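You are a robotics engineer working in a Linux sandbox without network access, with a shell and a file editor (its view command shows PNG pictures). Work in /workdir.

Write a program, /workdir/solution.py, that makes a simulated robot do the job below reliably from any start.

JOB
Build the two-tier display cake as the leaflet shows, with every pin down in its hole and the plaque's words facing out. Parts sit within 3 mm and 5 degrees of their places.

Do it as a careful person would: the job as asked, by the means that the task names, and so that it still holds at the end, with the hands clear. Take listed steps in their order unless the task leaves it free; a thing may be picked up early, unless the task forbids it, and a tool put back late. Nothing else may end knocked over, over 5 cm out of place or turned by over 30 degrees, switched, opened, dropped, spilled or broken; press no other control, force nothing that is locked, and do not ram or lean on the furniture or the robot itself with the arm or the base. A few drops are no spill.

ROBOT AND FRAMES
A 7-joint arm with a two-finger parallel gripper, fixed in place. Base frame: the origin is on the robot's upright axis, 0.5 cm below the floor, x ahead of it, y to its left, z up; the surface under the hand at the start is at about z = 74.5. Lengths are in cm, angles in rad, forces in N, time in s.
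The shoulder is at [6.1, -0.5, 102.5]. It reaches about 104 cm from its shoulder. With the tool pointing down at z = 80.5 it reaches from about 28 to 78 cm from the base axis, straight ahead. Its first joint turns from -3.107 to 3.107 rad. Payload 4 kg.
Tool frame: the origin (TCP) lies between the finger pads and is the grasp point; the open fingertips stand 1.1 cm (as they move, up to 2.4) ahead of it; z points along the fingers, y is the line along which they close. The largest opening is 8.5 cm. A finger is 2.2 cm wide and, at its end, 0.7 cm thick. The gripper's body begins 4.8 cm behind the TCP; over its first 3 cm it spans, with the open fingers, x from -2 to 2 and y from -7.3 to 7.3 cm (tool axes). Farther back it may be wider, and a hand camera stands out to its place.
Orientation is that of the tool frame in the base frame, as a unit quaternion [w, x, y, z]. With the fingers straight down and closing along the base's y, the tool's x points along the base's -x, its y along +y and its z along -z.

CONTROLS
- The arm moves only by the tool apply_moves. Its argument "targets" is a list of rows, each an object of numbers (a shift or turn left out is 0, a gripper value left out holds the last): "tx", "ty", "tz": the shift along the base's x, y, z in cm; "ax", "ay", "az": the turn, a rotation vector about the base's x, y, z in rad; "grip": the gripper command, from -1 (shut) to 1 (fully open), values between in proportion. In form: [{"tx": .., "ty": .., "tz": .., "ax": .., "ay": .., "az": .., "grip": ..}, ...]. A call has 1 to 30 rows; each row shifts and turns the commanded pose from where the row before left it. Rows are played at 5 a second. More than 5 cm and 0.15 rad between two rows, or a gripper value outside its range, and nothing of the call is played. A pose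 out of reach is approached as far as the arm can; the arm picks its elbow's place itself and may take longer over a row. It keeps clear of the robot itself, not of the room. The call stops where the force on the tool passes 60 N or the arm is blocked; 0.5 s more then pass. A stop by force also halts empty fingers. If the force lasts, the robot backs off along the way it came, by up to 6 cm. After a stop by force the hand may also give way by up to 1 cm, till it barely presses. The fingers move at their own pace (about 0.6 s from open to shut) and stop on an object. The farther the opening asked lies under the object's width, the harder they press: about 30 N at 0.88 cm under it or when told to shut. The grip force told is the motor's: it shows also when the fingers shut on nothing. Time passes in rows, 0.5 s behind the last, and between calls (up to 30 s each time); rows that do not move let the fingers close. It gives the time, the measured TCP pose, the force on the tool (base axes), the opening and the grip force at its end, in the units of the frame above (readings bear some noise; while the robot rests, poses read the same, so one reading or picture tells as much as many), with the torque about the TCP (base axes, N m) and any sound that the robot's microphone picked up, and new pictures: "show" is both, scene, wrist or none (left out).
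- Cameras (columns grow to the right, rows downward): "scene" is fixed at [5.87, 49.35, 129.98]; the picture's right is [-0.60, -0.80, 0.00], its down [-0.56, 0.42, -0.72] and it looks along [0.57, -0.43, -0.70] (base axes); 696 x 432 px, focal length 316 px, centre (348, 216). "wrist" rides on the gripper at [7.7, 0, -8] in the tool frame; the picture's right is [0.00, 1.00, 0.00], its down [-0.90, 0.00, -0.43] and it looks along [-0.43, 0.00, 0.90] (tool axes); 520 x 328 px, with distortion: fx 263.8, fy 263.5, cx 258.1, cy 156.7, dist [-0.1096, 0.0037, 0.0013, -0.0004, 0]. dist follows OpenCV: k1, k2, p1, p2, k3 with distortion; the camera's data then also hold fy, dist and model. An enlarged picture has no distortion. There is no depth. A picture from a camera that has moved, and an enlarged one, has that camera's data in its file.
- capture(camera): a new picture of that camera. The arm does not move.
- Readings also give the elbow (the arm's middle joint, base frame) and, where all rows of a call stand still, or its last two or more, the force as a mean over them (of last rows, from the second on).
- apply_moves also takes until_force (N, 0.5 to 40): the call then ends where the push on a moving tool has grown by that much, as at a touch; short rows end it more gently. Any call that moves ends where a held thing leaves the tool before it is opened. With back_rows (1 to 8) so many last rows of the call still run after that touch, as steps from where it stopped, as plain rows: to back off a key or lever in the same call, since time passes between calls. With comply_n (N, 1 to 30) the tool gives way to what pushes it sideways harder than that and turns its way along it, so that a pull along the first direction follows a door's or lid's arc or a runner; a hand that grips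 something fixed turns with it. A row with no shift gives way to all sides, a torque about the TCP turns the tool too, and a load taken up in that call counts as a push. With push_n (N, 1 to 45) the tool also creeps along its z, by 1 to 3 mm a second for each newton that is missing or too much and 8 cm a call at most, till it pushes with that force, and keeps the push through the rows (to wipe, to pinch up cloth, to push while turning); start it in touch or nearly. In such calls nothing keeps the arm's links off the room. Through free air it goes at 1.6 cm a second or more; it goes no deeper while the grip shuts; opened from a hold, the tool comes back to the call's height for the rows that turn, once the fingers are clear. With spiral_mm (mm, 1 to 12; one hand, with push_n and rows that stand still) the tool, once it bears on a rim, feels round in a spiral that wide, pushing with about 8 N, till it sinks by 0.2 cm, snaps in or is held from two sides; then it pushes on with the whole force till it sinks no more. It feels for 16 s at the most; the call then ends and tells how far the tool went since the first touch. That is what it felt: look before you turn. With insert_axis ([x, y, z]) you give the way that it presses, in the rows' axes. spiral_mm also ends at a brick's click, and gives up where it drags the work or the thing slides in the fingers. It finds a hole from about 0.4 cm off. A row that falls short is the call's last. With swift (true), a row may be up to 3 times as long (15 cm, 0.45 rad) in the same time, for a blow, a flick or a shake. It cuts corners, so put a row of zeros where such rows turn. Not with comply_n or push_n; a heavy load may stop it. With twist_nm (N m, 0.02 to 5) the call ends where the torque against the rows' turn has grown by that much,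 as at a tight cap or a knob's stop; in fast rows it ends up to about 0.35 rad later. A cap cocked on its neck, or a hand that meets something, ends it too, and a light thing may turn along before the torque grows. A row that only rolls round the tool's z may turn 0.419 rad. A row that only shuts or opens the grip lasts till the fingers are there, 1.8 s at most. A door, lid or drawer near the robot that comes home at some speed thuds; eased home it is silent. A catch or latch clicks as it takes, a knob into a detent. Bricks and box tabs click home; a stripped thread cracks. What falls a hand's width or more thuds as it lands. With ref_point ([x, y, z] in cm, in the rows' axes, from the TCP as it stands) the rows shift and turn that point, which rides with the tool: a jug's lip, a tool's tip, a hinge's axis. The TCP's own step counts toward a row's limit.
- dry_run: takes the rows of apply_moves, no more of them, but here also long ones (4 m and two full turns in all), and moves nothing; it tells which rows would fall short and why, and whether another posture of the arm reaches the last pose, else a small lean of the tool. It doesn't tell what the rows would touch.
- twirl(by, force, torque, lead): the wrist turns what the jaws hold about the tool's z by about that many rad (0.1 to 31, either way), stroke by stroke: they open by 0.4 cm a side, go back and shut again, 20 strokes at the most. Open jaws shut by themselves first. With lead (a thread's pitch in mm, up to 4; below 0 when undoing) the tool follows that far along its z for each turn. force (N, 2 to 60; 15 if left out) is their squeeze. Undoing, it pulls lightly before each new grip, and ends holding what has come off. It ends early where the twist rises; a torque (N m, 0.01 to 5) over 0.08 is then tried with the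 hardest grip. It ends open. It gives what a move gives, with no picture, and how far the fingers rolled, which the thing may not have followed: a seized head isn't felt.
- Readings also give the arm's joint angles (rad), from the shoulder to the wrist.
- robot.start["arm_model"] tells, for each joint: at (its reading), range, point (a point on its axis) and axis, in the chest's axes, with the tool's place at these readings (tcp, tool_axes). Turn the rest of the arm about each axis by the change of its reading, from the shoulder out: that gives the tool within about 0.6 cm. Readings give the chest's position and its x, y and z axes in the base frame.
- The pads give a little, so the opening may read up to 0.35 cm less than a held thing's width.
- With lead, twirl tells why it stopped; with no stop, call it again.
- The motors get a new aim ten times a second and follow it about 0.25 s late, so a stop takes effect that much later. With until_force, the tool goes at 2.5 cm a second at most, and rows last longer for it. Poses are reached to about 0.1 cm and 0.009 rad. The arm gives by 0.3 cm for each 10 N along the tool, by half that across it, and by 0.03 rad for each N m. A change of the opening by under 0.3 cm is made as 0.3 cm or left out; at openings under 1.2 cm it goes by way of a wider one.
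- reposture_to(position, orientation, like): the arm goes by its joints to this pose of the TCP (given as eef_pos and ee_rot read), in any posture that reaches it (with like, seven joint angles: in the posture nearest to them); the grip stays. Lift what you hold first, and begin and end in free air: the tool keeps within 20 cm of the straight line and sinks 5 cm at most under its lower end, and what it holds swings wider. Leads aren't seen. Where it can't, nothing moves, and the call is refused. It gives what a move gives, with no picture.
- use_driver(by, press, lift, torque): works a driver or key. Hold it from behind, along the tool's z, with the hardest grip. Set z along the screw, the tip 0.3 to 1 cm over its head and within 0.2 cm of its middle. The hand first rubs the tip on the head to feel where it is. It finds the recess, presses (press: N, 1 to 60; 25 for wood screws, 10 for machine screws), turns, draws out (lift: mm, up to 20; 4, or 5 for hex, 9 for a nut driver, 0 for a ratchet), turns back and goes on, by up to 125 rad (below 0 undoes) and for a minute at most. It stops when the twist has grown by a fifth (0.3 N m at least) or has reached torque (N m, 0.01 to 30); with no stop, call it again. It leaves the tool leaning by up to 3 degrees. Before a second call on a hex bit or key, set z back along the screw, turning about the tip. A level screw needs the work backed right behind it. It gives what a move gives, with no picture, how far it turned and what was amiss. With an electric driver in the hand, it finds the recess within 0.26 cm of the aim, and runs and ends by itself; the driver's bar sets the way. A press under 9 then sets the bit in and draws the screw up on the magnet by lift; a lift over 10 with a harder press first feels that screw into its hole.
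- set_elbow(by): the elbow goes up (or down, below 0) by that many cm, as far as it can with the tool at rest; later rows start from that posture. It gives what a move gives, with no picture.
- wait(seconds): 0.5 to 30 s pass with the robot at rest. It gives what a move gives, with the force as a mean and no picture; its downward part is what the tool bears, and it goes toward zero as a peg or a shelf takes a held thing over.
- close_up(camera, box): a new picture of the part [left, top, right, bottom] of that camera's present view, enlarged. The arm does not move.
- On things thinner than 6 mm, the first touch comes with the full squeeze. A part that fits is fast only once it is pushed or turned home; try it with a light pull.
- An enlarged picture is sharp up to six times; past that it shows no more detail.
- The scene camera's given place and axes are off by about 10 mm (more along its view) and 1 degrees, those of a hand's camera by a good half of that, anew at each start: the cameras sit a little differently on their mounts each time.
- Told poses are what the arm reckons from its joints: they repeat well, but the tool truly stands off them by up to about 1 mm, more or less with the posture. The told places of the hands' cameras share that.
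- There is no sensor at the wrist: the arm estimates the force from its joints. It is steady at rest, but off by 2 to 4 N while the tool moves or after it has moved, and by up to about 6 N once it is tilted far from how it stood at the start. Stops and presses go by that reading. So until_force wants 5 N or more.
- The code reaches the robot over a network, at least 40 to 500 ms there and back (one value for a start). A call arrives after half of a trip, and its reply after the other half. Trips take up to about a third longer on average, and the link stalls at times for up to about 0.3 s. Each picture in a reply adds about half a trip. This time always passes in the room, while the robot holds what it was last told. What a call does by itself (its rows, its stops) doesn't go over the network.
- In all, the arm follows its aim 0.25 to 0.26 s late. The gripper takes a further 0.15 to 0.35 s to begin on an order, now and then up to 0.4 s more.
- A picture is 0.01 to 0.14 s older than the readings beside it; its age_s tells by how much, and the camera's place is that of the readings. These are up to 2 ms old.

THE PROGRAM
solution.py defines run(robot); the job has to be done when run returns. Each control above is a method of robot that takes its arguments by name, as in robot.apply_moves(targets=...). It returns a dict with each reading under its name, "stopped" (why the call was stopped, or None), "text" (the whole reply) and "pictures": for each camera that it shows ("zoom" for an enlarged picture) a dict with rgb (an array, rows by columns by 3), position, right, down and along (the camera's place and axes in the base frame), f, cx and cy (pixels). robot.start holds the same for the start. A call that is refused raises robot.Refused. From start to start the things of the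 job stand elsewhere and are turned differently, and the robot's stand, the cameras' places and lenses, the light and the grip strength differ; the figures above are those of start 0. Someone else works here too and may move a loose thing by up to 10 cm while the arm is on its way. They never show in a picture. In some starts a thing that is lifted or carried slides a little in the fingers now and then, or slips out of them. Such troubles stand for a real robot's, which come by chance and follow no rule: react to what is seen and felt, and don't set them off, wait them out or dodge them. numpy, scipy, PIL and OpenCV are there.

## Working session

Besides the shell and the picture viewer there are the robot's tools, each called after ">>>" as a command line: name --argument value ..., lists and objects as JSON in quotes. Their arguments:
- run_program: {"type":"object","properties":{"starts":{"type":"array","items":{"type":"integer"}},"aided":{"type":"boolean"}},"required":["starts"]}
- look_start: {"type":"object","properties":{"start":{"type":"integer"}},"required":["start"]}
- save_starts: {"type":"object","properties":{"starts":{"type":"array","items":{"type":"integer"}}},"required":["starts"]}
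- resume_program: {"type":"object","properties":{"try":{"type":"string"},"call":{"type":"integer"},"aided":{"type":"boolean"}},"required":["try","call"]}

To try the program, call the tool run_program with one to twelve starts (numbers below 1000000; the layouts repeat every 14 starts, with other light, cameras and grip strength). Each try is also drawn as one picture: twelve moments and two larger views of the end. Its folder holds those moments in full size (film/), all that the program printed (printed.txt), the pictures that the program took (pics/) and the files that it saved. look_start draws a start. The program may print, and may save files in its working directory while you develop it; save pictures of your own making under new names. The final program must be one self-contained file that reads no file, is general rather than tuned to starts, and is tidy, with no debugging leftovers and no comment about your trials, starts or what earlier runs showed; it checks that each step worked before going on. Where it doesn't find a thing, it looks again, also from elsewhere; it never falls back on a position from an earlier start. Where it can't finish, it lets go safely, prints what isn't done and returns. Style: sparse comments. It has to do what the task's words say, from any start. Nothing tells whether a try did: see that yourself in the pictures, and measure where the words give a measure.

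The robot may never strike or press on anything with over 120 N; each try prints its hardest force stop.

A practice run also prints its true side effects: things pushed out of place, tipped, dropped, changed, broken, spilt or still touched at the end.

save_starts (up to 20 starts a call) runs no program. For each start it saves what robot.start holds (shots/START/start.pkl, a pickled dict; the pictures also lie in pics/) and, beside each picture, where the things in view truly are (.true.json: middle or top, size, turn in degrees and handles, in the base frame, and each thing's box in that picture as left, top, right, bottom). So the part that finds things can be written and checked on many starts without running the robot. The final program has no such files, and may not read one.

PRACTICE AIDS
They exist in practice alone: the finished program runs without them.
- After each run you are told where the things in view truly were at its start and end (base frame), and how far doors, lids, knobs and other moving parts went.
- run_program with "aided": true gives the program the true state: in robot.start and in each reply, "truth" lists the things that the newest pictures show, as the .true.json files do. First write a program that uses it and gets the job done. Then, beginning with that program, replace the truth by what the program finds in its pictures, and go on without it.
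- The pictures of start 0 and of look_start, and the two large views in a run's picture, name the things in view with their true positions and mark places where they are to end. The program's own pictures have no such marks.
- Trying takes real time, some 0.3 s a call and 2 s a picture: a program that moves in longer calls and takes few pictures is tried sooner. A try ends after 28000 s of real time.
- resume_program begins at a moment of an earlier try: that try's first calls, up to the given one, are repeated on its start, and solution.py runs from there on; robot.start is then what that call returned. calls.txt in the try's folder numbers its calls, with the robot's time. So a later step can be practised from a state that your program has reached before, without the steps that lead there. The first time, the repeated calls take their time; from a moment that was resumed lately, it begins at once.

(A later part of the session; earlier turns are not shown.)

```bash
cd /workdir && cat dev/src/76_*.py dev/src/85_*.py dev/src/74_*.py
```

```text
# ---------------------------------------------------------------- what is known of the table

@dataclass(eq=False)
class Part:
    """A loose part; until it is measured, only the place of its middle is known."""
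    kind: Kind
    pose: Pose
    measured: bool = False

    @property
    def centre(self):
        return self.kind.centre(self.pose)


@dataclass(eq=False)
class Seat:
    """A part's place, in the large cake's frame."""
    kind: Kind
    place: np.ndarray
    filled: bool = False


def leaflet_steps():
    places = {PLAQUE: [SLOT], STRAWBERRY: FRUIT_HOLES[0::3], GREEN_BALL: FRUIT_HOLES[1::3],
              ORANGE_BALL: FRUIT_HOLES[2::3], PILLAR: PILLAR_HOLES, SMALL_CAKE: [UPPER_TIER],
              CANDLE: UPPER_TIER + CANDLE_HOLES}
    return [Seat(kind, place) for kind in places for place in places[kind]]


class Scene:
    """The large cake with its seats, the loose parts, and what else stands on the table."""

    def __init__(self, cake, leaflet):
        self.cake, self.leaflet, self.table = cake, leaflet, cake.p[2] - CAKE_HEIGHT
        self.chart = Chart(cake.p, 72)
        self.seats, self.loose, self.false_finds, self.plaque_stand = leaflet_steps(), [], [], None
        self.racks = self.furniture = np.zeros(self.chart.points.shape[:2], np.float32)
        self.bare, self.known_top = self.racks > 0, [cake.p]
        if leaflet is not None:
            self.known_top += list(leaflet.carry(outer([-0.5, 0.5], LEAFLET_WIDTH * LEFT)))

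    def pose_of(self, seat):
        return self.cake @ Pose(seat.place)

    def ground(self, point):
        from_cake = flat_distance(point, self.cake.p)
        return self.table + (CAKE_HEIGHT if from_cake < 9 else BOARD_HEIGHT if from_cake < 12 else self.chart.read(self.racks, point))

    def stands(self, part):
        return part.kind in (PILLAR, CANDLE, SMALL_CAKE) and part.centre[2] > self.ground(part.centre) + 2

    def seat_under(self, kind, pose):
        """The seat whose hole holds the pin of a part at this pose, or None."""
        for seat in self.seats:
            off = self.pose_of(seat).inverse() @ pose
            if seat.kind is kind and norm(off.p[:2]) < 0.4 and abs(off.p[2]) < 0.85 and off.z[2] > 0.95 \
                    and (kind is not PLAQUE or off.x[0] > 0.99):
                return seat
        return None

    def is_home(self, seat, pose):
        off = seat.kind.centre(pose) - seat.kind.centre(self.pose_of(seat))
        return norm(off[:2]) < 0.28 and -0.45 < off[2] < 0.24 and angle_between(pose.z, UP) < rad(4.5)

    def landmarks(self):
        """The seats on the uppermost top."""
        upper = any(seat.filled for seat in self.seats if seat.kind is SMALL_CAKE)
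        return [seat for seat in self.seats if (seat.kind is CANDLE) == upper and seat.kind.symmetry > 3]

    def track_cake(self, views):
        """Refines the cake's pose by its holes and the parts in them; false if they are not where expected."""
        self.cake = Pose(at_height(self.cake.p, self.table + CAKE_HEIGHT), self.cake.R)
        marks, expected = [], 0
        for view in views:
            seats = [seat for seat in self.landmarks() if view.sees(self.pose_of(seat).p[None])[0]]
            expected += len(seats)
            marks += seen_holes(view, np.array([self.pose_of(seat).p for seat in seats if not seat.filled]), 0.9)
            for seat in filter(lambda seat: seat.filled, seats):
                due, foot = self.pose_of(seat), Pose(min(seat.kind.middle, 1.25) * UP)
                if pose := refit(seat.kind, due, [view], [0.3, 0.3, 0.03, 0.02, 0.02, 0.01], sunk=True):
                    marks.append((view, (due @ foot).p, view.project((pose @ foot).p)))
        if len(marks) < 2:
            return False
        move, misses = fit_marks(marks, self.cake.p, np.array([1, 1, 0.08, 1e-5, 1e-5, 0.015]))
        trace("track", len(marks), expected, (move @ self.cake).p - self.cake.p, np.sort(misses)[-4:])
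        if (misses < 0.2).sum() < max(2, 0.45 * expected):
            return False
        self.cake = move @ self.cake
        return True

    def match_cake(self, views, top):
        """Takes the pose near a rough middle in which most of the cake's holes and fruit show."""
        turns = self.cake.R @ rot_z(rad(np.arange(-58, 59, 2)))
        guesses, score = Pose.gather([Pose(square(top, 1.8, 0.2)[:, None], turns)]), 0
        for view in views:
            holes = view.holes(top)
            for seat in self.seats:
                places = (guesses @ Pose(seat.place)).p
                if seat.filled and seat.kind.round:
                    rim = places[:, None] + seat.kind.middle * UP + 1.1 * heading(circle(8))
                    score += view.sample(view.layer(seat.kind.body.colour), view.project(rim)).mean(1)
                elif not seat.filled and seat in self.landmarks() and len(holes):
                    score += ramp(flat_distance(places[:, None], view.on_level(holes, places[0, 2])).min(1), 0.8, 0)
        self.cake = guesses[np.argmax(score)]

    def take_stock(self, views):
        """Lists the furniture and the missing parts anew from a survey."""
        finder = Finder(views, self.chart, self.cake.p, self.leaflet)
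        searches = {PLAQUE: (finder.standing_plaques, finder.lying_plaques),
                    STRAWBERRY: (lambda: finder.fruit("red"),),
                    GREEN_BALL: (lambda: finder.fruit("green"),),
                    ORANGE_BALL: (lambda: finder.fruit("bright orange"), lambda: finder.fruit("orange")),
                    PILLAR: (finder.standing_pillars, finder.lying_pillars),
                    SMALL_CAKE: (finder.small_cakes,),
                    CANDLE: (finder.standing_candles, finder.lying_candles)}
        self.loose = sorted((part for kind in searches for part in self.choose(kind, searches[kind])),
                            key=lambda part: (not self.stands(part), norm(part.centre[:2])))
        self.known_top += [part.centre for part in self.loose if part.kind is not PILLAR]
        self.bare, self.racks = finder.bare > 0.6, RACK_HEIGHT * finder.racks
        self.furniture = np.maximum(self.racks, 9.0 * (self.chart.ring_mean(finder.on_table, 0, 8) < 0.01))
        if self.leaflet is not None:
            behind, aside, _ = self.leaflet.inverse().carry(self.chart.points).transpose(2, 0, 1)
            slope = np.minimum(behind * np.tan(LEAFLET_SLOPE), LEAFLET_HEIGHT)
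            self.furniture = np.maximum(self.furniture, slope * (abs(aside) < LEAFLET_WIDTH / 2 + 0.6) * (behind < 22))

    def choose(self, kind, searches):
        """The likeliest finds of a kind, as many as there are empty seats for it."""
        def trust(find):
            rank, score, point = find
            misses = sum(other is kind and flat_distance(point, place) < 2.5 for other, place in self.false_finds)
            return score - 0.7 * (rank + misses) - 0.5 * ramp(flat_distance(point, self.cake.p), 48, 68)

        seats = [seat for seat in self.seats if seat.kind is kind]
        taken = [self.pose_of(seat).p for seat in seats if seat.filled]
        finds = [(rank, *find) for rank, search in enumerate(searches) if len(taken) < len(seats) for find in search()]
        for _, _, point in sorted(finds, key=trust, reverse=True):
            if len(taken) < len(seats) and all(flat_distance(point, other) > 1.6 for other in taken):
                taken.append(point)
                yield Part(kind, kind.about(point, np.eye(3)))

    def heights(self, without=None):
        chart, heights = self.chart, (self.table + self.furniture).astype(np.float32)

        def stamp(points):
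            corners = cv2.convexHull(np.rint(16 * (points - chart.corner)[:, 1::-1] / chart.STEP).astype(np.int32))
            covered = cv2.fillConvexPoly(np.zeros(heights.shape, np.uint8), corners, 1, shift=4) > 0
            heights[covered] = np.maximum(heights[covered], points[:, 2].max())

        for radius, z in ((12.0, BOARD_HEIGHT), (9.5, 1.5), (9.0, CAKE_HEIGHT)):
            stamp(at_height(self.cake.p + radius * heading(circle(60)), self.table + z))
        stamp(self.cake.carry(SLOT + box_points([-0.8, 0.8, -3, 3, -1, 0])))
        for part in self.loose + [Part(seat.kind, self.pose_of(seat), True) for seat in self.seats if seat.filled]:
            if part is without:
                continue
            if part.measured or self.stands(part):
                for piece in part.kind.pieces:
                    stamp(part.pose.carry(piece.points))
            else:
                stamp(part.centre + 1.6 * UP + part.kind.reach * heading(circle(24)))
        return heights

    def relief(self, without=None, spare=1.0):
        return Relief(self.chart, self.heights(without), spare)

    def open_spots(self, without, shoulder):
        """The roomiest places on the table that the arm reaches well."""
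        chart, heights = self.chart, self.heights(without) - self.table

        def distance_in(area):
            return chart.STEP * cv2.distanceTransform(area.astype(np.uint8), cv2.DIST_L2, 5)

        hull = cv2.convexHull(((np.array(self.known_top) - chart.corner)[:, 1::-1] / chart.STEP).astype(np.int32))
        top = cv2.fillConvexPoly(np.zeros(heights.shape, np.uint8), hull, 1)
        beyond = distance_in(top == 0)
        free = distance_in((heights < 0.2) & (chart.ring_mean(self.bare.astype(np.float32), 0, 1.5) > 0.3))
        score = (np.minimum(free, 10) + 0.4 * np.minimum(distance_in(heights < 4), 20) - 0.25 * beyond
                 - 0.5 * np.maximum(abs(flat_distance(chart.points, shoulder) - 56) - 11, 0))
        safe = (free > 3.6) & (beyond < 14) & ((free > 8) | (distance_in(top) > 1))
        return [at_height(point, self.table) for _, point in chart.peaks(score * safe, 0, 8, 8)]


# ---------------------------------------------------------------- looking over the table

ROUGH_TABLE_HEIGHT = 74.5


class Surveyor:
    """Moves the camera about to set up the scene and to keep it current."""

    def __init__(self, mover):
        self.mover, self.arm, self.camera, self.kin = mover, mover.arm, mover.camera, mover.kin
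        self.scene, self.sweep_turns = None, cycle(rad([8, -8, 0, 20, -20]))

    def sweep(self, azimuth, table, relief):
        views = []
        offsets = rad(np.linspace(-65, 65, 6))
        if self.kin.split(self.arm.pose)[0] > azimuth:
            offsets = offsets[::-1]
        for radius, lean, way in ((46, 0, 1), (50, 24, -1), (60, 42, 1)):
            for offset in offsets[::way]:
                with suppress(Setback):
                    self.mover.travel(self.kin.join([azimuth + offset, radius, table + 30, 0, -rad(lean), 0]), relief)
                    views.append(self.camera.wide())
        return views

    def look_around(self, point, relief, distance, slope, turn=0.0):
        sides = bearing(point - self.kin.shoulder) + turn + circle(4)
        return [self.mover.look_at(point, relief, distance, wanted=UP + slope * heading(side)) for side in sides]

    def set_up(self, overview):
        """Finds the bare cake, calibrates the camera on it, and takes stock of the table."""
        chart, table = Chart(30 * AHEAD, 90), ROUGH_TABLE_HEIGHT
        relief = Relief(chart, np.full(chart.points.shape[:2], table + 16))
        heights = table + np.array([-2.4, 0, 2.0])
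        top = find_board([overview], chart, heights)
        with suppress(Setback):
            self.mover.untwist(self.kin.join([self.kin.split(self.arm.pose)[0], 50, table + 30, 0, 0, 0]), relief)
        for turn in (0.0, 0.8, -0.8, 0.4):
            views = self.sweep(turn if top is None else bearing(top - self.kin.shoulder), table, relief)
            top = find_board(views, chart, heights)
            if top is not None:
                views += self.look_around(top, relief, 28, 0.55, turn)
                self.camera.learn_colours(views[-4:], top)
                if cake := calibrate(views, self.camera.mount, top):
                    self.scene = Scene(cake, find_leaflet(views, cake.p[2] - CAKE_HEIGHT, cake.p))
                    self.scene.take_stock(views)
                    self.find_slot()
                    return
        raise Setback("the large cake was not found")

    def find_slot(self):
        """Turns the cake's frame to the one of three possible sides that has the slot."""
        scene = self.scene
        cakes, relief = scene.cake @ Pose(R=rot_z(circle(3))), scene.relief()
        scores = [slot_score(self.mover.look_at(slot.p, relief, 26, 6, wanted=UP + 0.15 * slot.x), slot)
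                  for slot in cakes @ Pose(SLOT)]
        trace("slot", np.array(scores))
        scene.cake = cakes[np.argmax(scores)]

    def find_cake_again(self, slope=0.5):
        scene = self.scene
        heights, before = scene.heights(), scene.cake
        around = flat_distance(scene.chart.points, before.p)
        relief = Relief(scene.chart, np.maximum(heights, heights[around < 9].max() * (around < 20)))
        for turn in (0.0, 0.8, 0.4):
            views = self.look_around(scene.cake.p, relief, 36, slope, turn)
            top = find_board(views, Chart(scene.cake.p, 35), [scene.table])
            scene.match_cake(views, scene.cake.p if top is None else top)
            if scene.track_cake(views):
                if not scene.seats[0].filled and flat_distance(scene.cake.p, before.p) > 1:
                    self.find_slot()
                return views
        raise Setback("the large cake was not found again")

    def survey(self):
        scene = self.scene
        self.find_cake_again()
        relief = Relief(scene.chart, np.maximum(scene.heights(), scene.table + 12))
        self.arm.set_opening(FULL_OPENING)
        azimuth = bearing(scene.cake.p - self.kin.shoulder) + next(self.sweep_turns)
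        scene.take_stock(self.sweep(azimuth, scene.table, relief))
        trace("stock", self)

    def inspect(self):
        """Looks at the cake from all sides and marks as empty each seat that does not show its part's colour."""
        scene = self.scene
        views = self.find_cake_again(slope=0.9)
        for seat in scene.seats:
            body = seat.kind.body
            if seat.filled and body.tinted:
                axis = scene.pose_of(seat).carry(outer(body.heights(4), UP))
                seat.filled = max(view.sample(view.layer(body.colour), view.project(axis)).mean() for view in views) > 0.4
                trace("inspect", seat.kind.name, np.array([view.sample(view.layer(body.colour), view.project(axis)).mean() for view in views]))

    def measure(self, part):
        """Measures a loose part from close by, and the fruit next to it."""
        scene, relief, views = self.scene, self.scene.relief(), []
        beside = [other for other in scene.loose if other.kind.round and other is not part and not other.measured
                  and flat_distance(other.centre, part.centre) < 7]
        radius = max([part.kind.reach + 2] + [flat_distance(other.centre, part.centre) + 2 for other in beside])
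        for count in range(1, 5):
            views.append(self.mover.look_at(part.centre, relief, 20, radius, unlike=views))
            if count >= (2 if part.kind in (CANDLE, SMALL_CAKE) else 3):
                if pose := measure(part.kind, part.centre, scene.ground(part.centre), views):
                    break
        else:
            scene.false_finds.append((part.kind, part.centre))
            raise Setback(f"a {part.kind.name} is not where it was seen")
        part.pose, part.measured = pose, True
        if part.kind is PLAQUE and pose.z[2] > 0.9 and flat_distance(pose.p, scene.cake.p) > 13:
            scene.plaque_stand = pose
        trace("measured", part, count)
        for other in beside:
            pose = measure_fruit(other.kind, other.centre, views[:3])
            if pose and norm(other.kind.centre(pose) - other.centre) < 1.2:
                other.pose, other.measured = pose, True
                trace("  beside", other)


# ---------------------------------------------------------------- measuring parts

# Across and along a held part, with a handicap for each.
SLIDES = [(0, 0, 0), (0, 0.38, 0.05), (0, -0.38, 0.05), (0, 0.76, 0.12), (0, -0.76, 0.12), (0.4, 0, 0.2), (-0.4, 0, 0.2)]


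def refit(kind, pose, views, play, axes=np.eye(3), sunk=False):
    """A part's pose as the views show it, if that is close to a given pose; else None."""
    if kind is SMALL_CAKE:
        marks = [mark for view in views for mark in seen_holes(view, pose.carry(CANDLE_HOLES), 1.2)]
        if len(marks) < 2:
            return None
        move, misses = fit_marks(marks, pose.p + kind.grips[0].height * pose.z, np.array(play), axes)
        return move @ pose if np.median(misses) < 0.15 else None
    pose, shares = fit_outline(kind, pose, views, play, axes, sunk)
    return pose if shares[1:].mean() > 0.45 else None


def refit_held(kind, pose, view):
    """As refit, for a part between the pads: it may have slid, most likely along its length."""
    along = unit(pose.z - view.tool.y * (pose.z @ view.tool.y))
    axes = np.column_stack([np.cross(view.tool.y, along), view.tool.y, along])
    if kind is SMALL_CAKE:
        return refit(kind, pose, [view], [0.3, 0.04, 0.3, 0.007, 0.012, 0.007], axes)
    play = [0.05, 0.04, 0.3, 0.04, 0.012, 0.01] if kind.round else [0.012, 0.04, 0.3, 0.02, 0.003, 0.005]
    fits = []
    for across, along, handicap in SLIDES:
        seen, shares = fit_outline(kind, pose.shifted(axes @ [across, 0, along]), [view], play, axes, reach=0.2)
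        if shares[1:].mean() > 0.4:
            fits.append((shares.mean() - handicap, seen))
    return max(fits, key=lambda fit: fit[0])[1] if fits else None


def pin_shows(kind, pose, views, times):
    evidence = np.array([pin_evidence(kind, pose[None], view)[0] for view in views])
    return (evidence > 0.15).sum() >= times + (evidence < -0.08).sum()


def blob_centre(view, colour, near):
    """The pixel at the middle of the fruit-sized patch of a colour that is nearest to a point, or None."""
    scale = view.scale(near)
    step = scale / 8
    small = cv2.resize(view.rgb, None, fx=1 / step, fy=1 / step, interpolation=cv2.INTER_AREA)
    match = cv2.resize(view.layer(colour), None, fx=1 / step, fy=1 / step, interpolation=cv2.INTER_AREA)
    middles = (view.project(near) + 0.5) / step - 0.5 + np.stack(every(*[np.arange(-18, 19)] * 2), -1)
    inside, outside = (middles[:, None] + 8 * radius * heading(circle(24))[:, :2] for radius in (1.12, 1.55))
    a, b = view.sample(small, inside), view.sample(small, outside)
    edge = np.tanh(6 * norm(a - b, axis=-1) / (norm(a + b, axis=-1) + 0.3))
    filled = view.sample(match, inside)
    score = (filled * edge).mean(1) * filled.mean(1) ** 2
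    best = np.argmax(score - 0.008 * norm(middles - middles.mean(0), axis=1))
    return (middles[best] + 0.5) * step - 0.5 if score[best] > 0.25 else None


def best_fit(kind, guesses, views, tries=3):
    """Fits the most promising of many guessed poses; None if none of them fits."""
    def merit(poses):
        return edge_score(kind, poses, views) + sum(pin_evidence(kind, poses, view) / 3 for view in views if kind.round)

    score, fits = merit(guesses), []
    for _ in range(tries):
        guess = guesses[score.argmax()]
        score[(dot(guesses.z, guess.z) > 0.99) & (norm(guesses.p - guess.p, axis=1) < 1.0)] = -9
        pose, shares = fit_outline(kind, guess, views, sunk=guess.z[2] > 0.99)
        fits.append((shares.mean() + merit(pose[None])[0], shares, pose))
    _, shares, pose = max(fits, key=lambda fit: fit[0])
    return pose if shares[1:].mean() > 0.5 else None


def measure_fruit(kind, near, views):
    pixels = [blob_centre(view, kind.body.colour, near) for view in views]
    seen = [(view.origin, view.ray(pixel)) for view, pixel in zip(views, pixels) if pixel is not None]
    if len(seen) < 2:
        return None
    pose = kind.about(meeting_points(*np.swapaxes(seen, 0, 1))[0], np.eye(3))
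    height = np.linspace(-1, 1, 5000)
    turns = rot(swing(UP, at_height(heading(2.39996 * np.arange(5000)) * np.sqrt(1 - height ** 2)[:, None], height)))
    for tries in (1, 3):
        pose = pose and best_fit(kind, kind.about(kind.centre(pose), turns), views, tries)
    if pose is None or pin_shows(kind, pose, views, 1 if pose.z[2] > 0.43 or kind is STRAWBERRY else 2):
        return pose
    if len(seen) > 3 and not pin_shows(kind, pose, views, 1):  # a pin that shows from no side is in a hole
        return refit(kind, kind.about(kind.centre(pose), np.eye(3)), views, [1, 1, 1, 0.01, 0.01, 0.01], sunk=True)
    return None


def socket_score(pose, shifts, view, margin):
    """For many shifts of a pillar: how clearly a view shows the dark hole in its top."""
    rings = (pose.carry(at_height((0.47 + side * margin) * heading(circle(12)), 4.85)) for side in (-1, 1))
    hole, rim = (view.sample(view.layer("light"), view.project(ring + shifts[:, None])) for ring in rings)
    return np.tanh(5 * (rim - hole) / (rim + hole + 0.1)).mean(1)


def measure_upright(kind, near, views):
    pose = kind.about(near, np.eye(3))
    for half, step, rises in ((1.4, 0.2, np.arange(-2, 6)), (0.28, 0.07, np.arange(-4, 5))):
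        shifts = np.vstack([square(rise * step * UP, half, step) for rise in rises])
        score = np.mean([outline_score(kind, pose, shifts, view, 0.8 * step)
                         + (kind is PILLAR) * socket_score(pose, shifts, view, 0.8 * step) / 2 for view in views], 0)
        pose = pose.shifted(shifts[np.argmax(score - 0.1 * abs(kind.centre(pose)[2] + shifts[:, 2] - near[2]))])
    pose, shares = fit_outline(kind, pose, views, [0.2, 0.2, 0.2, 0.012, 0.012, 1], sunk=True, reach=0.18)
    return pose if shares[1:].mean() > 0.45 else None


def words_in_front(pose, view):
    """Above 0 if a view shows the plaque's red face where its front is, or its plain one where its back is."""
    face = pose.carry(box_points([0, 0, -3, 3, 0.6, 2.5], 0.2))
    red, green, _ = view.sample(view.rgb, view.project(face)).T
    redness = np.percentile((red - green) / (red + green + 0.02), 70)
    facing = np.clip(2 * dot(unit(view.origin - pose.p), pose.x), -1, 1)
    return view.sees(face).mean() * facing * np.clip(redness - 0.16, -0.08, 0.12)


def measure_plaque(guesses, views):
    pose = guesses[plaque_score(guesses, views, 0.25).argmax()]
    for half, turn in ((0.6, 0.12), (0.15, 0.03)):
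        turns = rot_z(np.linspace(-turn, turn, 9)) @ pose.R
        guesses = Pose.gather([PLAQUE.about(square(PLAQUE.centre(pose) + rise * UP, half, half / 6)[:, None], turns)
                               for rise in (0, -0.08, 0.08)])
        pose = guesses[plaque_score(guesses, views, 0.08).argmax()]
        if sum(words_in_front(pose, view) for view in views) < 0:
            pose = pose @ Pose(R=rot_z(np.pi))
    return refit(PLAQUE, pose, views, [0.1, 0.1, 0.1, 0.003, 0.003, 0.02], sunk=True)


def measure(kind, near, ground, views):
    """The pose of a part whose middle is near a point above a ground's height, or None."""
    if kind.round:
        return measure_fruit(kind, near, views)
    if kind is SMALL_CAKE:
        top = next(filter(None, (match_holes(view, near, CANDLE_HOLES, 0.08) for view in views)), None)
        return top and refit(kind, kind.about(top.p, top.R), views, [1, 1, 0.3, 0.02, 0.02, 1])
    if near[2] - ground < 1.25:
        guesses = kind.lying_near(at_height(near, ground), 2.4)
    elif kind is PLAQUE:
        guesses = Pose.gather([kind.about(square(near, 2.0, 0.25)[:, None], rot_z(circle(60)))])
    else:
        return measure_upright(kind, near, views)
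    return measure_plaque(guesses, views) if kind is PLAQUE else best_fit(kind, guesses, views)
```

```bash
cd /workdir && cat dev/src/40_*.py dev/src/60_*.py
```

```text
# ---------------------------------------------------------------- the parts
# A part's frame lies where its pin meets its body, with z up; the plaque's words face along x.

PIN_LENGTH = 1.2


@dataclass(eq=False)
class Piece:
    """A convex piece of a part: turned from a profile of (height, radius), or flat between faces at some x."""
    colour: str
    profile: list
    faces: tuple = ()

    @cached_property
    def points(self):
        if self.faces:
            return np.array([[x, y, h] for h, r in self.profile for x in self.faces for y in (-r, r)])
        return np.vstack([at_height(r * heading(circle(40)), h) for h, r in self.profile])

    @property
    def tinted(self):
        return self.colour not in ("white", "any")

    def radius(self, height):
        return np.interp(height, *np.transpose(self.profile), left=0, right=0)

    def heights(self, count):
        return np.linspace(self.profile[0][0], self.profile[-1][0], 2 * count + 1)[1::2]


@dataclass
class Grip:
    """Ways to hold a part at one height.

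    spots: where that place lies on the pads, from their tips and off their middle.
    angles, skews: in degrees, between the part's axis and the fingers, and between it and the pads.
    """
    height: float
    spots: list
    angles: list
    skews: tuple = (0,)
    cost: float = 0.0


@dataclass(eq=False)
class Kind:
    """A kind of part: pieces from the pin up, the height of its middle, and the tilts in which it rests."""
    name: str
    pieces: list
    middle: float
    rests: tuple
    grips: list
    symmetry: int = 24

    @property
    def body(self):
        return self.pieces[-1]

    @property
    def round(self):
        return self.middle < 1.4

    @cached_property
    def points(self):
        return np.vstack([piece.points for piece in self.pieces])

    @cached_property
    def reach(self):
        return norm(self.points - self.middle * UP, axis=1).max()

    def width(self, height):
        return 2 * max(piece.radius(height) for piece in self.pieces)

    def centre(self, pose):
        return pose.p + self.middle * pose.z

    def about(self, centre, turn):
        return Pose(centre - self.middle * turn[..., 2], turn)

    def resting(self, ground, yaw, tilt):
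        """Poses of the part on points of the ground."""
        turn = rot_z(yaw) @ rot(rad(tilt) * LEFT)
        lowest = ((self.points - self.middle * UP) @ rot(rad(tilt) * LEFT)[2]).min()
        return self.about(ground - lowest * UP, turn)

    def lying_near(self, ground, reach):
        return Pose.gather([self.resting(square(ground, reach, 0.3)[:, None], circle(48), tilt) for tilt in self.rests if tilt])


def fruit(name, colour, profile, middle, rests):
    return Kind(name, [THIN_PIN, Piece(colour, profile)], middle, rests, [
        Grip(middle, [(0.95, 0), (0.7, 0), (0.5, 0), (0.5, 0.25)], range(10, 56, 5)),
        Grip(middle, [(0.6, 0)] + ANYWHERE, range(-172, 180, 15), (0, -14, 14, -28, 28, -40, 40), 0.05),
        Grip(middle, [(0.7, 0), (0.45, 0)] + ANYWHERE, range(-180, 180, 20), (-50, 50, -60, 60, -72, 72, -88, 88), 0.5)])


ANYWHERE = [(0.95, 0), (0.9, 0.5), (0.9, -0.5), (0.45, 0.4), (0.45, -0.4)]
FROM_THE_SIDE = [sign * angle for angle in range(45, 136, 15) for sign in (1, -1)]
THIN_PIN = Piece("white", [(-PIN_LENGTH, 0.12), (-0.87, 0.2), (0, 0.2)])
BALL = [(1.25 + 1.35 * np.sin(a), 1.35 * np.cos(a)) for a in np.linspace(-1.35, 1.55, 21)]
BERRY = [(0.1, 0.4), (0.2, 0.79), (0.35, 1.03), (0.55, 1.23), (0.8, 1.33), (1.1, 1.345), (1.5, 1.3), (2.0, 1.12),
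         (2.5, 0.88), (2.9, 0.66), (3.15, 0.36), (3.28, 0.1)]
STRAWBERRY = fruit("strawberry", "red", BERRY, 1.2, (87, 110))
GREEN_BALL = fruit("green melon ball", "green", BALL, 1.25, (60, 85, 111, 144, 180))
ORANGE_BALL = fruit("orange melon ball", "orange", BALL, 1.25, GREEN_BALL.rests)
PLAQUE = Kind("plaque", [Piece("white", [(-PIN_LENGTH, 1.98), (-0.85, 2.2), (0, 2.2)], (-0.15, 0.15)),
                         Piece("any", [(0, 3.6), (3.1, 3.6)], (-0.15, 0.15))],
              1.55, (-90, 90),
              [Grip(2.3, [(1.2, 0), (0.8, 0), (1.0, 0.65)], np.arange(-39, 40, 1.5), (0, -5, 5, -10, 10)),
               Grip(1.9, [(0.05, 1.05)], [*range(-90, -24, 5), *range(25, 91, 5)], cost=1.0)], 1)
PILLAR = Kind("pillar", [Piece("white", [(-PIN_LENGTH, 0.26), (-0.83, 0.4), (0, 0.4)]),
                         Piece("white", [(0, 1.0), (0.3, 1.0), (0.65, 0.77)]),
                         Piece("white", [(0.65, 0.77), (3.85, 0.77)]),
                         Piece("white", [(3.85, 0.77), (4.7, 1.0), (5.0, 1.0)])],
              2.5, (0, 90), [Grip(4.85, [(1.1, 0)], range(-40, 41, 10)),
                             Grip(4.85, [(0.5, 0.45)], (-50, -40, -30, 30, 40, 50), cost=0.4),
                             Grip(2.3, [(0.65, 0), (0.4, 0.45)], FROM_THE_SIDE, cost=0.3)])
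CANDLE = Kind("candle", [THIN_PIN, Piece("white", [(0, 0.45), (0.5, 0.68), (0.6, 0.68)]),
                         Piece("blue", [(0.6, 0.37), (5.6, 0.37)])],
              3.1, (93,), [Grip(4.3, [(1.2, 0)], range(-40, 41, 10)),
                           Grip(2.8, [(0.36, 0), (0.2, 0.75)], FROM_THE_SIDE, cost=0.3)])
SMALL_CAKE = Kind("small cake", [Piece("white", [(-PIN_LENGTH, 4.0), (0, 4.0)]), Piece("white", [(0, 5.8), (0.4, 5.8)]),
                                 Piece("pink", [(0.4, 5.2), (4.7, 5.2)]),
                                 Piece("any", [(4.7, 1.0), (6.3, 1.8), (8.6, 0.1)])],
                  4.7, (0,), [Grip(6.4, [(1.0, 0), (0.6, 0)], range(-45, 46, 15))], 3)


# ---------------------------------------------------------------- outlines of parts in pictures

def edge_score(kind, poses, views):
    """For many poses: how clearly the views show the sides of each piece where they would be."""
    total = 0
    for piece in kind.pieces:
        heights = piece.heights(5)
        radius = piece.radius(heights)[:, None]
        margin = min(0.25, 0.6 * radius.max())
        found, looked = 0.5, 3.0
        for view, side in product(views, (-1, 1)):
            axis = poses.carry(outer(heights, UP))
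            sight = unit(view.origin - axis)
            out = side * unit(np.cross(poses.z[:, None], sight))
            inside, outside = (view.project(axis + (radius + shift) * out) for shift in (-margin, margin))
            layer = view.layer(piece.colour)
            score = view.sample(layer, inside) * view.contrast(inside, outside)
            if piece.tinted:
                score *= 1 - 0.5 * view.sample(layer, outside)
            shown = view.sample(view.free, inside)
            if piece is not kind.body and kind.round:
                to_body = kind.centre(poses)[:, None] - axis
                shown *= (dot(to_body, sight) < 0) | (norm(np.cross(to_body, sight), axis=-1) > 1.4)
            found, looked = found + (shown * score).sum(1), looked + shown.sum(1)
        total = total + found / looked
    return total / len(kind.pieces)


def pin_evidence(kind, poses, view):
    """For many poses of a fruit: above 0 where a view shows its pin as a pale bar, below 0 where it fails to."""
    axis = poses.carry(outer(np.linspace(-0.15, -1.1, 6), UP))
    sight, to_body = unit(view.origin - axis), kind.centre(poses)[:, None] - axis
    across = unit(np.cross(poses.z[:, None], sight))
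    left, *inside, right = (view.project(axis + shift * across) for shift in (-0.3, -0.11, 0, 0.11, 0.3))
    a, colour, b = (view.sample(view.rgb, np.array(pixels)) for pixels in (left, inside, right))
    ground = a + (b - a) * np.clip(dot(colour - a, b - a) / (dot(b - a, b - a) + 1e-6), 0, 1)[..., None]
    bar = (norm(colour - ground, axis=-1) / (norm(ground, axis=-1) + 0.2) * np.where((colour - ground).sum(-1) > 0, 1, 0.5)
           * view.sample(view.layer("pale"), np.array(inside)))
    shown = view.sees(axis) & ((dot(to_body, sight) < 0) | (norm(np.cross(to_body, sight), axis=-1) > 1.45))
    return (shown * ((bar / (bar + 0.08)).mean(0) - 0.2)).mean(1)


def plaque_score(poses, views, margin):
    """For many poses of the plaque: how clearly its faces' borders show, with colour on the front alone."""
    border = np.array([(a, b) for a in (-1, 1) for b in (-0.9, -0.45, 0, 0.45, 0.9)])
    border = np.r_[border, border[:, ::-1]]
    x, y, z = PLAQUE.body.points.max(0)
    faces = [(AHEAD, [x, 0, z / 2], UP, z / 2), (-AHEAD, [-x, 0, z / 2], UP, z / 2), (UP, [0, 0, z], AHEAD, x)]
    total = 0
    for view, (normal, middle, across, half) in product(views, faces):
        inside, outside = (view.project(poses.carry(middle + border * np.maximum([y + shift, half + shift], 0) @ [LEFT, across]))
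                           for shift in (-margin, margin))
        plain = view.sample(view.layer("white"), inside)
        fits = 1 - plain if normal[0] > 0 else plain
        score = view.sample(view.free, outside) * (fits * view.contrast(inside, outside) + fits - 1)
        total = total + ramp(dot(unit(view.origin - poses.p), poses.R @ normal), 0, 0.3) * score.mean(1)
    return total


def outline(kind, pose, view):
    """Visible points of a part's outline: in its frame, with their outward normals and their pieces."""
    scale, pieces = view.scale(kind.centre(pose)), kind.pieces
    pixels = [view.project(pose.carry(piece.points)).astype(np.float32) for piece in pieces]
    hulls = [cv2.convexHull(points, returnPoints=False)[:, 0] for points in pixels]
    found = []
    for number, (piece, flat, hull) in enumerate(zip(pieces, pixels, hulls)):
        loop = np.r_[hull, hull[0]]
        steps = np.diff(flat[loop], axis=0)
        way = np.r_[0, np.cumsum(norm(steps, axis=1))]
        at = np.linspace(0, way[-1], int(np.clip(way[-1] / scale / 0.12, 8, 70)), endpoint=False)
        points = np.stack([np.interp(at, way, column) for column in piece.points[loop].T], -1)
        normals = unit(steps[np.searchsorted(way[1:-1], at, "right")] @ [[0, -1], [1, 0]])
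        world = pose.carry(points)
        shown = view.sees(world)
        for other, other_flat, other_hull in zip(pieces, pixels, hulls):
            if other is not piece:
                depth = np.array([cv2.pointPolygonTest(other_flat[other_hull], tuple(pixel), True)
                                  for pixel in view.project(world)]) / scale
                in_front = (other.heights(1) - piece.heights(1)) * dot(view.origin - world, pose.z) < 0
                shown &= (depth < -0.06) | (in_front & (other.tinted != piece.tinted))
        found.append((points[shown], normals[shown], np.full(shown.sum(), number)))
    return [np.concatenate(column) for column in zip(*found)]


def outline_score(kind, pose, shifts, view, margin):
    """For many shifts of a part: how clearly a view shows its outline, all but the pin."""
    points, normals, numbers = outline(kind, pose, view)
    total = 0
    for number, piece in enumerate(kind.pieces[1:], 1):
        pixels = view.project(pose.carry(points[numbers == number]) + shifts[:, None])
        inside, outside = (pixels + side * margin * view.scale(pose.p) * normals[numbers == number] for side in (-1, 1))
        score = view.sample(view.layer(piece.colour), inside) * view.contrast(inside, outside)
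        total = total + (score * (1 - 0.6 * piece.tinted * view.sample(view.layer(piece.colour), outside))).sum(1)
    return total / ((numbers > 0).sum() + 10)


def find_edges(kind, pose, view, reach):
    """The outline's points with the nearest clear edge in the picture for each."""
    points, normals, numbers = outline(kind, pose, view)
    scale, pieces = view.scale(kind.centre(pose)), kind.pieces
    offsets = np.arange(-int(2 * reach * scale) - 8, int(2 * reach * scale) + 9) / 2
    start = view.project(pose.carry(points))
    rays = start[:, None] + offsets[:, None] * normals[:, None]
    colours = view.sample(view.rgb, rays)
    contrast = norm(colours[:, 8:-4] - colours[:, 4:-8], axis=-1) / (norm(colours, axis=-1).mean(1, keepdims=True) + 0.3)
    match = np.zeros(rays.shape[:2])
    for number, piece in enumerate(pieces):
        match[numbers == number] = view.sample(view.layer(piece.colour), rays[numbers == number])
    tinted = np.array([piece.tinted for piece in pieces])[numbers, None]
    offsets = offsets[6:-6]
    strength = contrast * match[:, :-12] * (1 - 0.6 * tinted * match[:, 12:]) * view.sample(view.free, rays)[:, 12:]
    crest = (contrast >= np.roll(contrast, 1, 1)) & (contrast >= np.roll(contrast, -1, 1))
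    best = np.clip((crest * np.sqrt(strength) * np.exp(-0.5 * (offsets / offsets[-1]) ** 2)).argmax(1), 1, len(offsets) - 2)
    rows = np.arange(len(best))
    before, at, after = (contrast[rows, best + k] for k in (-1, 0, 1))
    shift = offsets[best] + np.clip((after - before) / np.maximum(2 * at - before - after, 1e-6), -1, 1) / 4
    return points, normals, numbers, start + shift[:, None] * normals, ramp(strength[rows, best], 0.012, 0.05)


def fit_outline(kind, pose, views, play=np.ones(6), axes=np.eye(3), sunk=False, reach=0.4):
    """Lays a part's outline onto the views; gives the pose and the share of each piece that fits.

    play tells by about how much the given pose can be off along and about the axes; a sunk pin is left out.
    """
    def moved(values):
        turn = axes @ values[3:6]
        idle = (kind.symmetry == 24) * (turn @ pose.z) * pose.z
        return kind.about(kind.centre(pose) + axes @ values[:3], rot(turn - idle) @ pose.R)

    def misses(values):
        now = moved(values)
        return np.concatenate([dot((view.project(now.carry(points)) - seen) / view.scale(pose.p) + slip, normals)
                               for view, slip, (points, normals, _, seen, _) in zip(views, values[6:].reshape(-1, 2), edges)])

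    values = np.zeros(6 + 2 * len(views))
    doubt = np.r_[play, np.full(2 * len(views), 0.02)]
    for reach in (0.12, 0.1, 0.08) if kind is PLAQUE else np.geomspace(reach, 0.1, 4):
        edges = [find_edges(kind, moved(values), view, reach) for view in views]
        numbers, clear = (np.concatenate([edge[k] for edge in edges]) for k in (2, 4))
        clear = clear * (numbers >= sunk)
        slopes = np.transpose([misses(values + step) - misses(values) for step in 1e-3 * np.eye(len(values))]) * 1e3
        for softness in (1, 0.5, 0.3, 0.25):
            miss = misses(values)
            weights = clear / (1 + (miss / (softness * reach)) ** 2) ** 1.5 / 0.04 ** 2
            values = values - np.linalg.solve((slopes.T * weights) @ slopes + np.diag(doubt ** -2),
                                              slopes.T @ (weights * miss) + values / doubt ** 2)
    good = clear * (abs(misses(values)) < 0.06)
    return moved(values), np.array([(good[numbers == k].sum() + 1) / ((numbers == k).sum() + 3)
                                    for k in range(len(kind.pieces))])


# ---------------------------------------------------------------- moving and looking

class Mover:
    """Takes the hand through free air."""

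    def __init__(self, arm, camera, kinematics):
        self.arm, self.camera, self.kin = arm, camera, kinematics

    def route(self, goal, relief):
        """A low path to the goal within the working range and clear of all things, or None."""
        kin = self.kin
        ends = kin.split(self.arm.pose), kin.split(goal)
        least = min(kin.slack(self.arm.pose), kin.slack(goal), 0) - 0.04

        def free(a, b, margin):
            poses = kin.arc(a, b, 2)
            return kin.slack(poses).min() > least and relief.roomy(poses, self.arm.opening, self.arm.load, margin).all()

        def ways_up(end, height):
            for upright, inward in product((1, 0.6, 0), (0, 4, -5, 10, -12, 20)):
                via = np.r_[end[0], end[1] - inward, max(end[2], height), upright * end[3:5], end[5]]
                if free(via, via, 2.0) and (free(end, via, 0.3) or upright == 1 and inward == 0):
                    yield via

        if free(*ends, 2.0):
            return list(kin.arc(*ends))
        for height in min(ends[0][2], ends[1][2]) + np.arange(3, 45, 3):
            for first, second in product(*(islice(ways_up(end, height), 0, 12, 3) for end in ends)):
                if free(first, second, 2.0):
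                    return [*kin.arc(ends[0], first), *kin.arc(first, second), *kin.arc(second, ends[1])]
        return None

    def travel(self, goal, relief):
        arm, kin = self.arm, self.kin
        path = self.route(goal, relief)
        if path is None:
            raise Setback("there is no free way for the hand")
        if kin.follow(arm.joints, path) is None or (abs(arm.joints[2]) > 0.9 and not len(arm.load)):
            arm.raise_elbow()
        if kin.follow(arm.joints, path) is None:
            self.untwist(goal, relief)
            path = self.route(goal, relief)
        if not (path and arm.play(path)):
            raise Setback(f"the arm stopped on its way ({arm.stopped})")

    def untwist(self, goal, relief):
        """Goes by the joints, high above everything, to a tidy posture on the goal's side."""
        arm, kin = self.arm, self.kin
        here, there = (kin.join([azimuth, 54, kin.shoulder[2] + 7, 0, 0, twist])
                       for azimuth, *_, twist in (kin.split(arm.pose), kin.split(goal)))
        arm.play(self.route(here, relief) or line(arm.pose, here))
        for _ in range(3):
            if arm.pose.p[2] > kin.shoulder[2] - 2:
                with suppress(arm.robot.Refused):
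                    return arm.reposture(there, kin.tidy_joints(there))
            unwound = rot(-0.9 * arm.joints[6] * kin.forward(arm.joints)[2][6]) @ arm.pose.R
            arm.slide(Pose(at_height(arm.pose.p, there.p[2]), unwound))
            arm.raise_elbow()
            there = there.shifted(4 * UP)
        raise Setback("the arm finds no better posture")

    def viewpoint(self, point, relief, distance, wanted=None, unlike=()):
        """A tool pose that shows a point, from a wanted side or from another side than earlier views."""
        kin, on_tool = self.kin, self.camera.on_tool
        pans, row = ([-0.55, 0.55], -0.28) if len(self.arm.load) else ([-0.3, 0, 0.3], -0.08)
        lean, side, twist, pan = every(rad([0, 14, 28, 42]), circle(8), rad(np.arange(-150, 151, 25)), pans)
        turn = rot_z(bearing(point - kin.shoulder)) @ rot(lean[:, None] * heading(side)) @ rot_z(twist) @ TOOL_DOWN
        toward = -dot(turn, (unit(outer(pan, AHEAD) + [0, row, 1]) @ on_tool.R.T)[:, None])
        tools = Pose(point + distance * toward - turn @ on_tool.p, turn)
        slack = kin.slack(tools)
        cost = (0.4 * lean + 0.25 * norm(rotvec(turn @ self.arm.pose.R.T), axis=-1) + 0.3 * ramp(slack, 0.4, 0)
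                + 0.3 * abs(pan) + 2.0 * ~relief.in_sight(point, point + toward))
        if wanted is None:
            cost += 2 * np.maximum(angle_between(toward, UP) - rad(32), 0)
        else:
            cost += 4 * angle_between(toward, wanted)
        for view in unlike:
            cost += 5 * np.maximum(rad(42) - angle_between(toward, view.origin - point), 0)
        for extra in (0, 5, 10, 18):
            backed = tools.shifted(extra * toward)
            best = [k for k in np.argsort(cost + 99 * (kin.slack(backed) < 0.08))[:150] if cost[k] < cost.min() + 1 + extra / 3]
            good = (kin.slack(backed[best]) >= 0.08) & relief.roomy(backed[best], self.arm.opening, self.arm.load)
            if good.any():
                return backed[best[good.argmax()]]
        raise Setback("no place to look from")

    def look_at(self, point, relief, distance, radius=None, **options):
        """A wide view toward a point, or a close one of what lies within a radius of it."""
        self.travel(self.viewpoint(point, relief, distance, **options), relief)
        return self.camera.close(point, radius) if radius else self.camera.wide()
```

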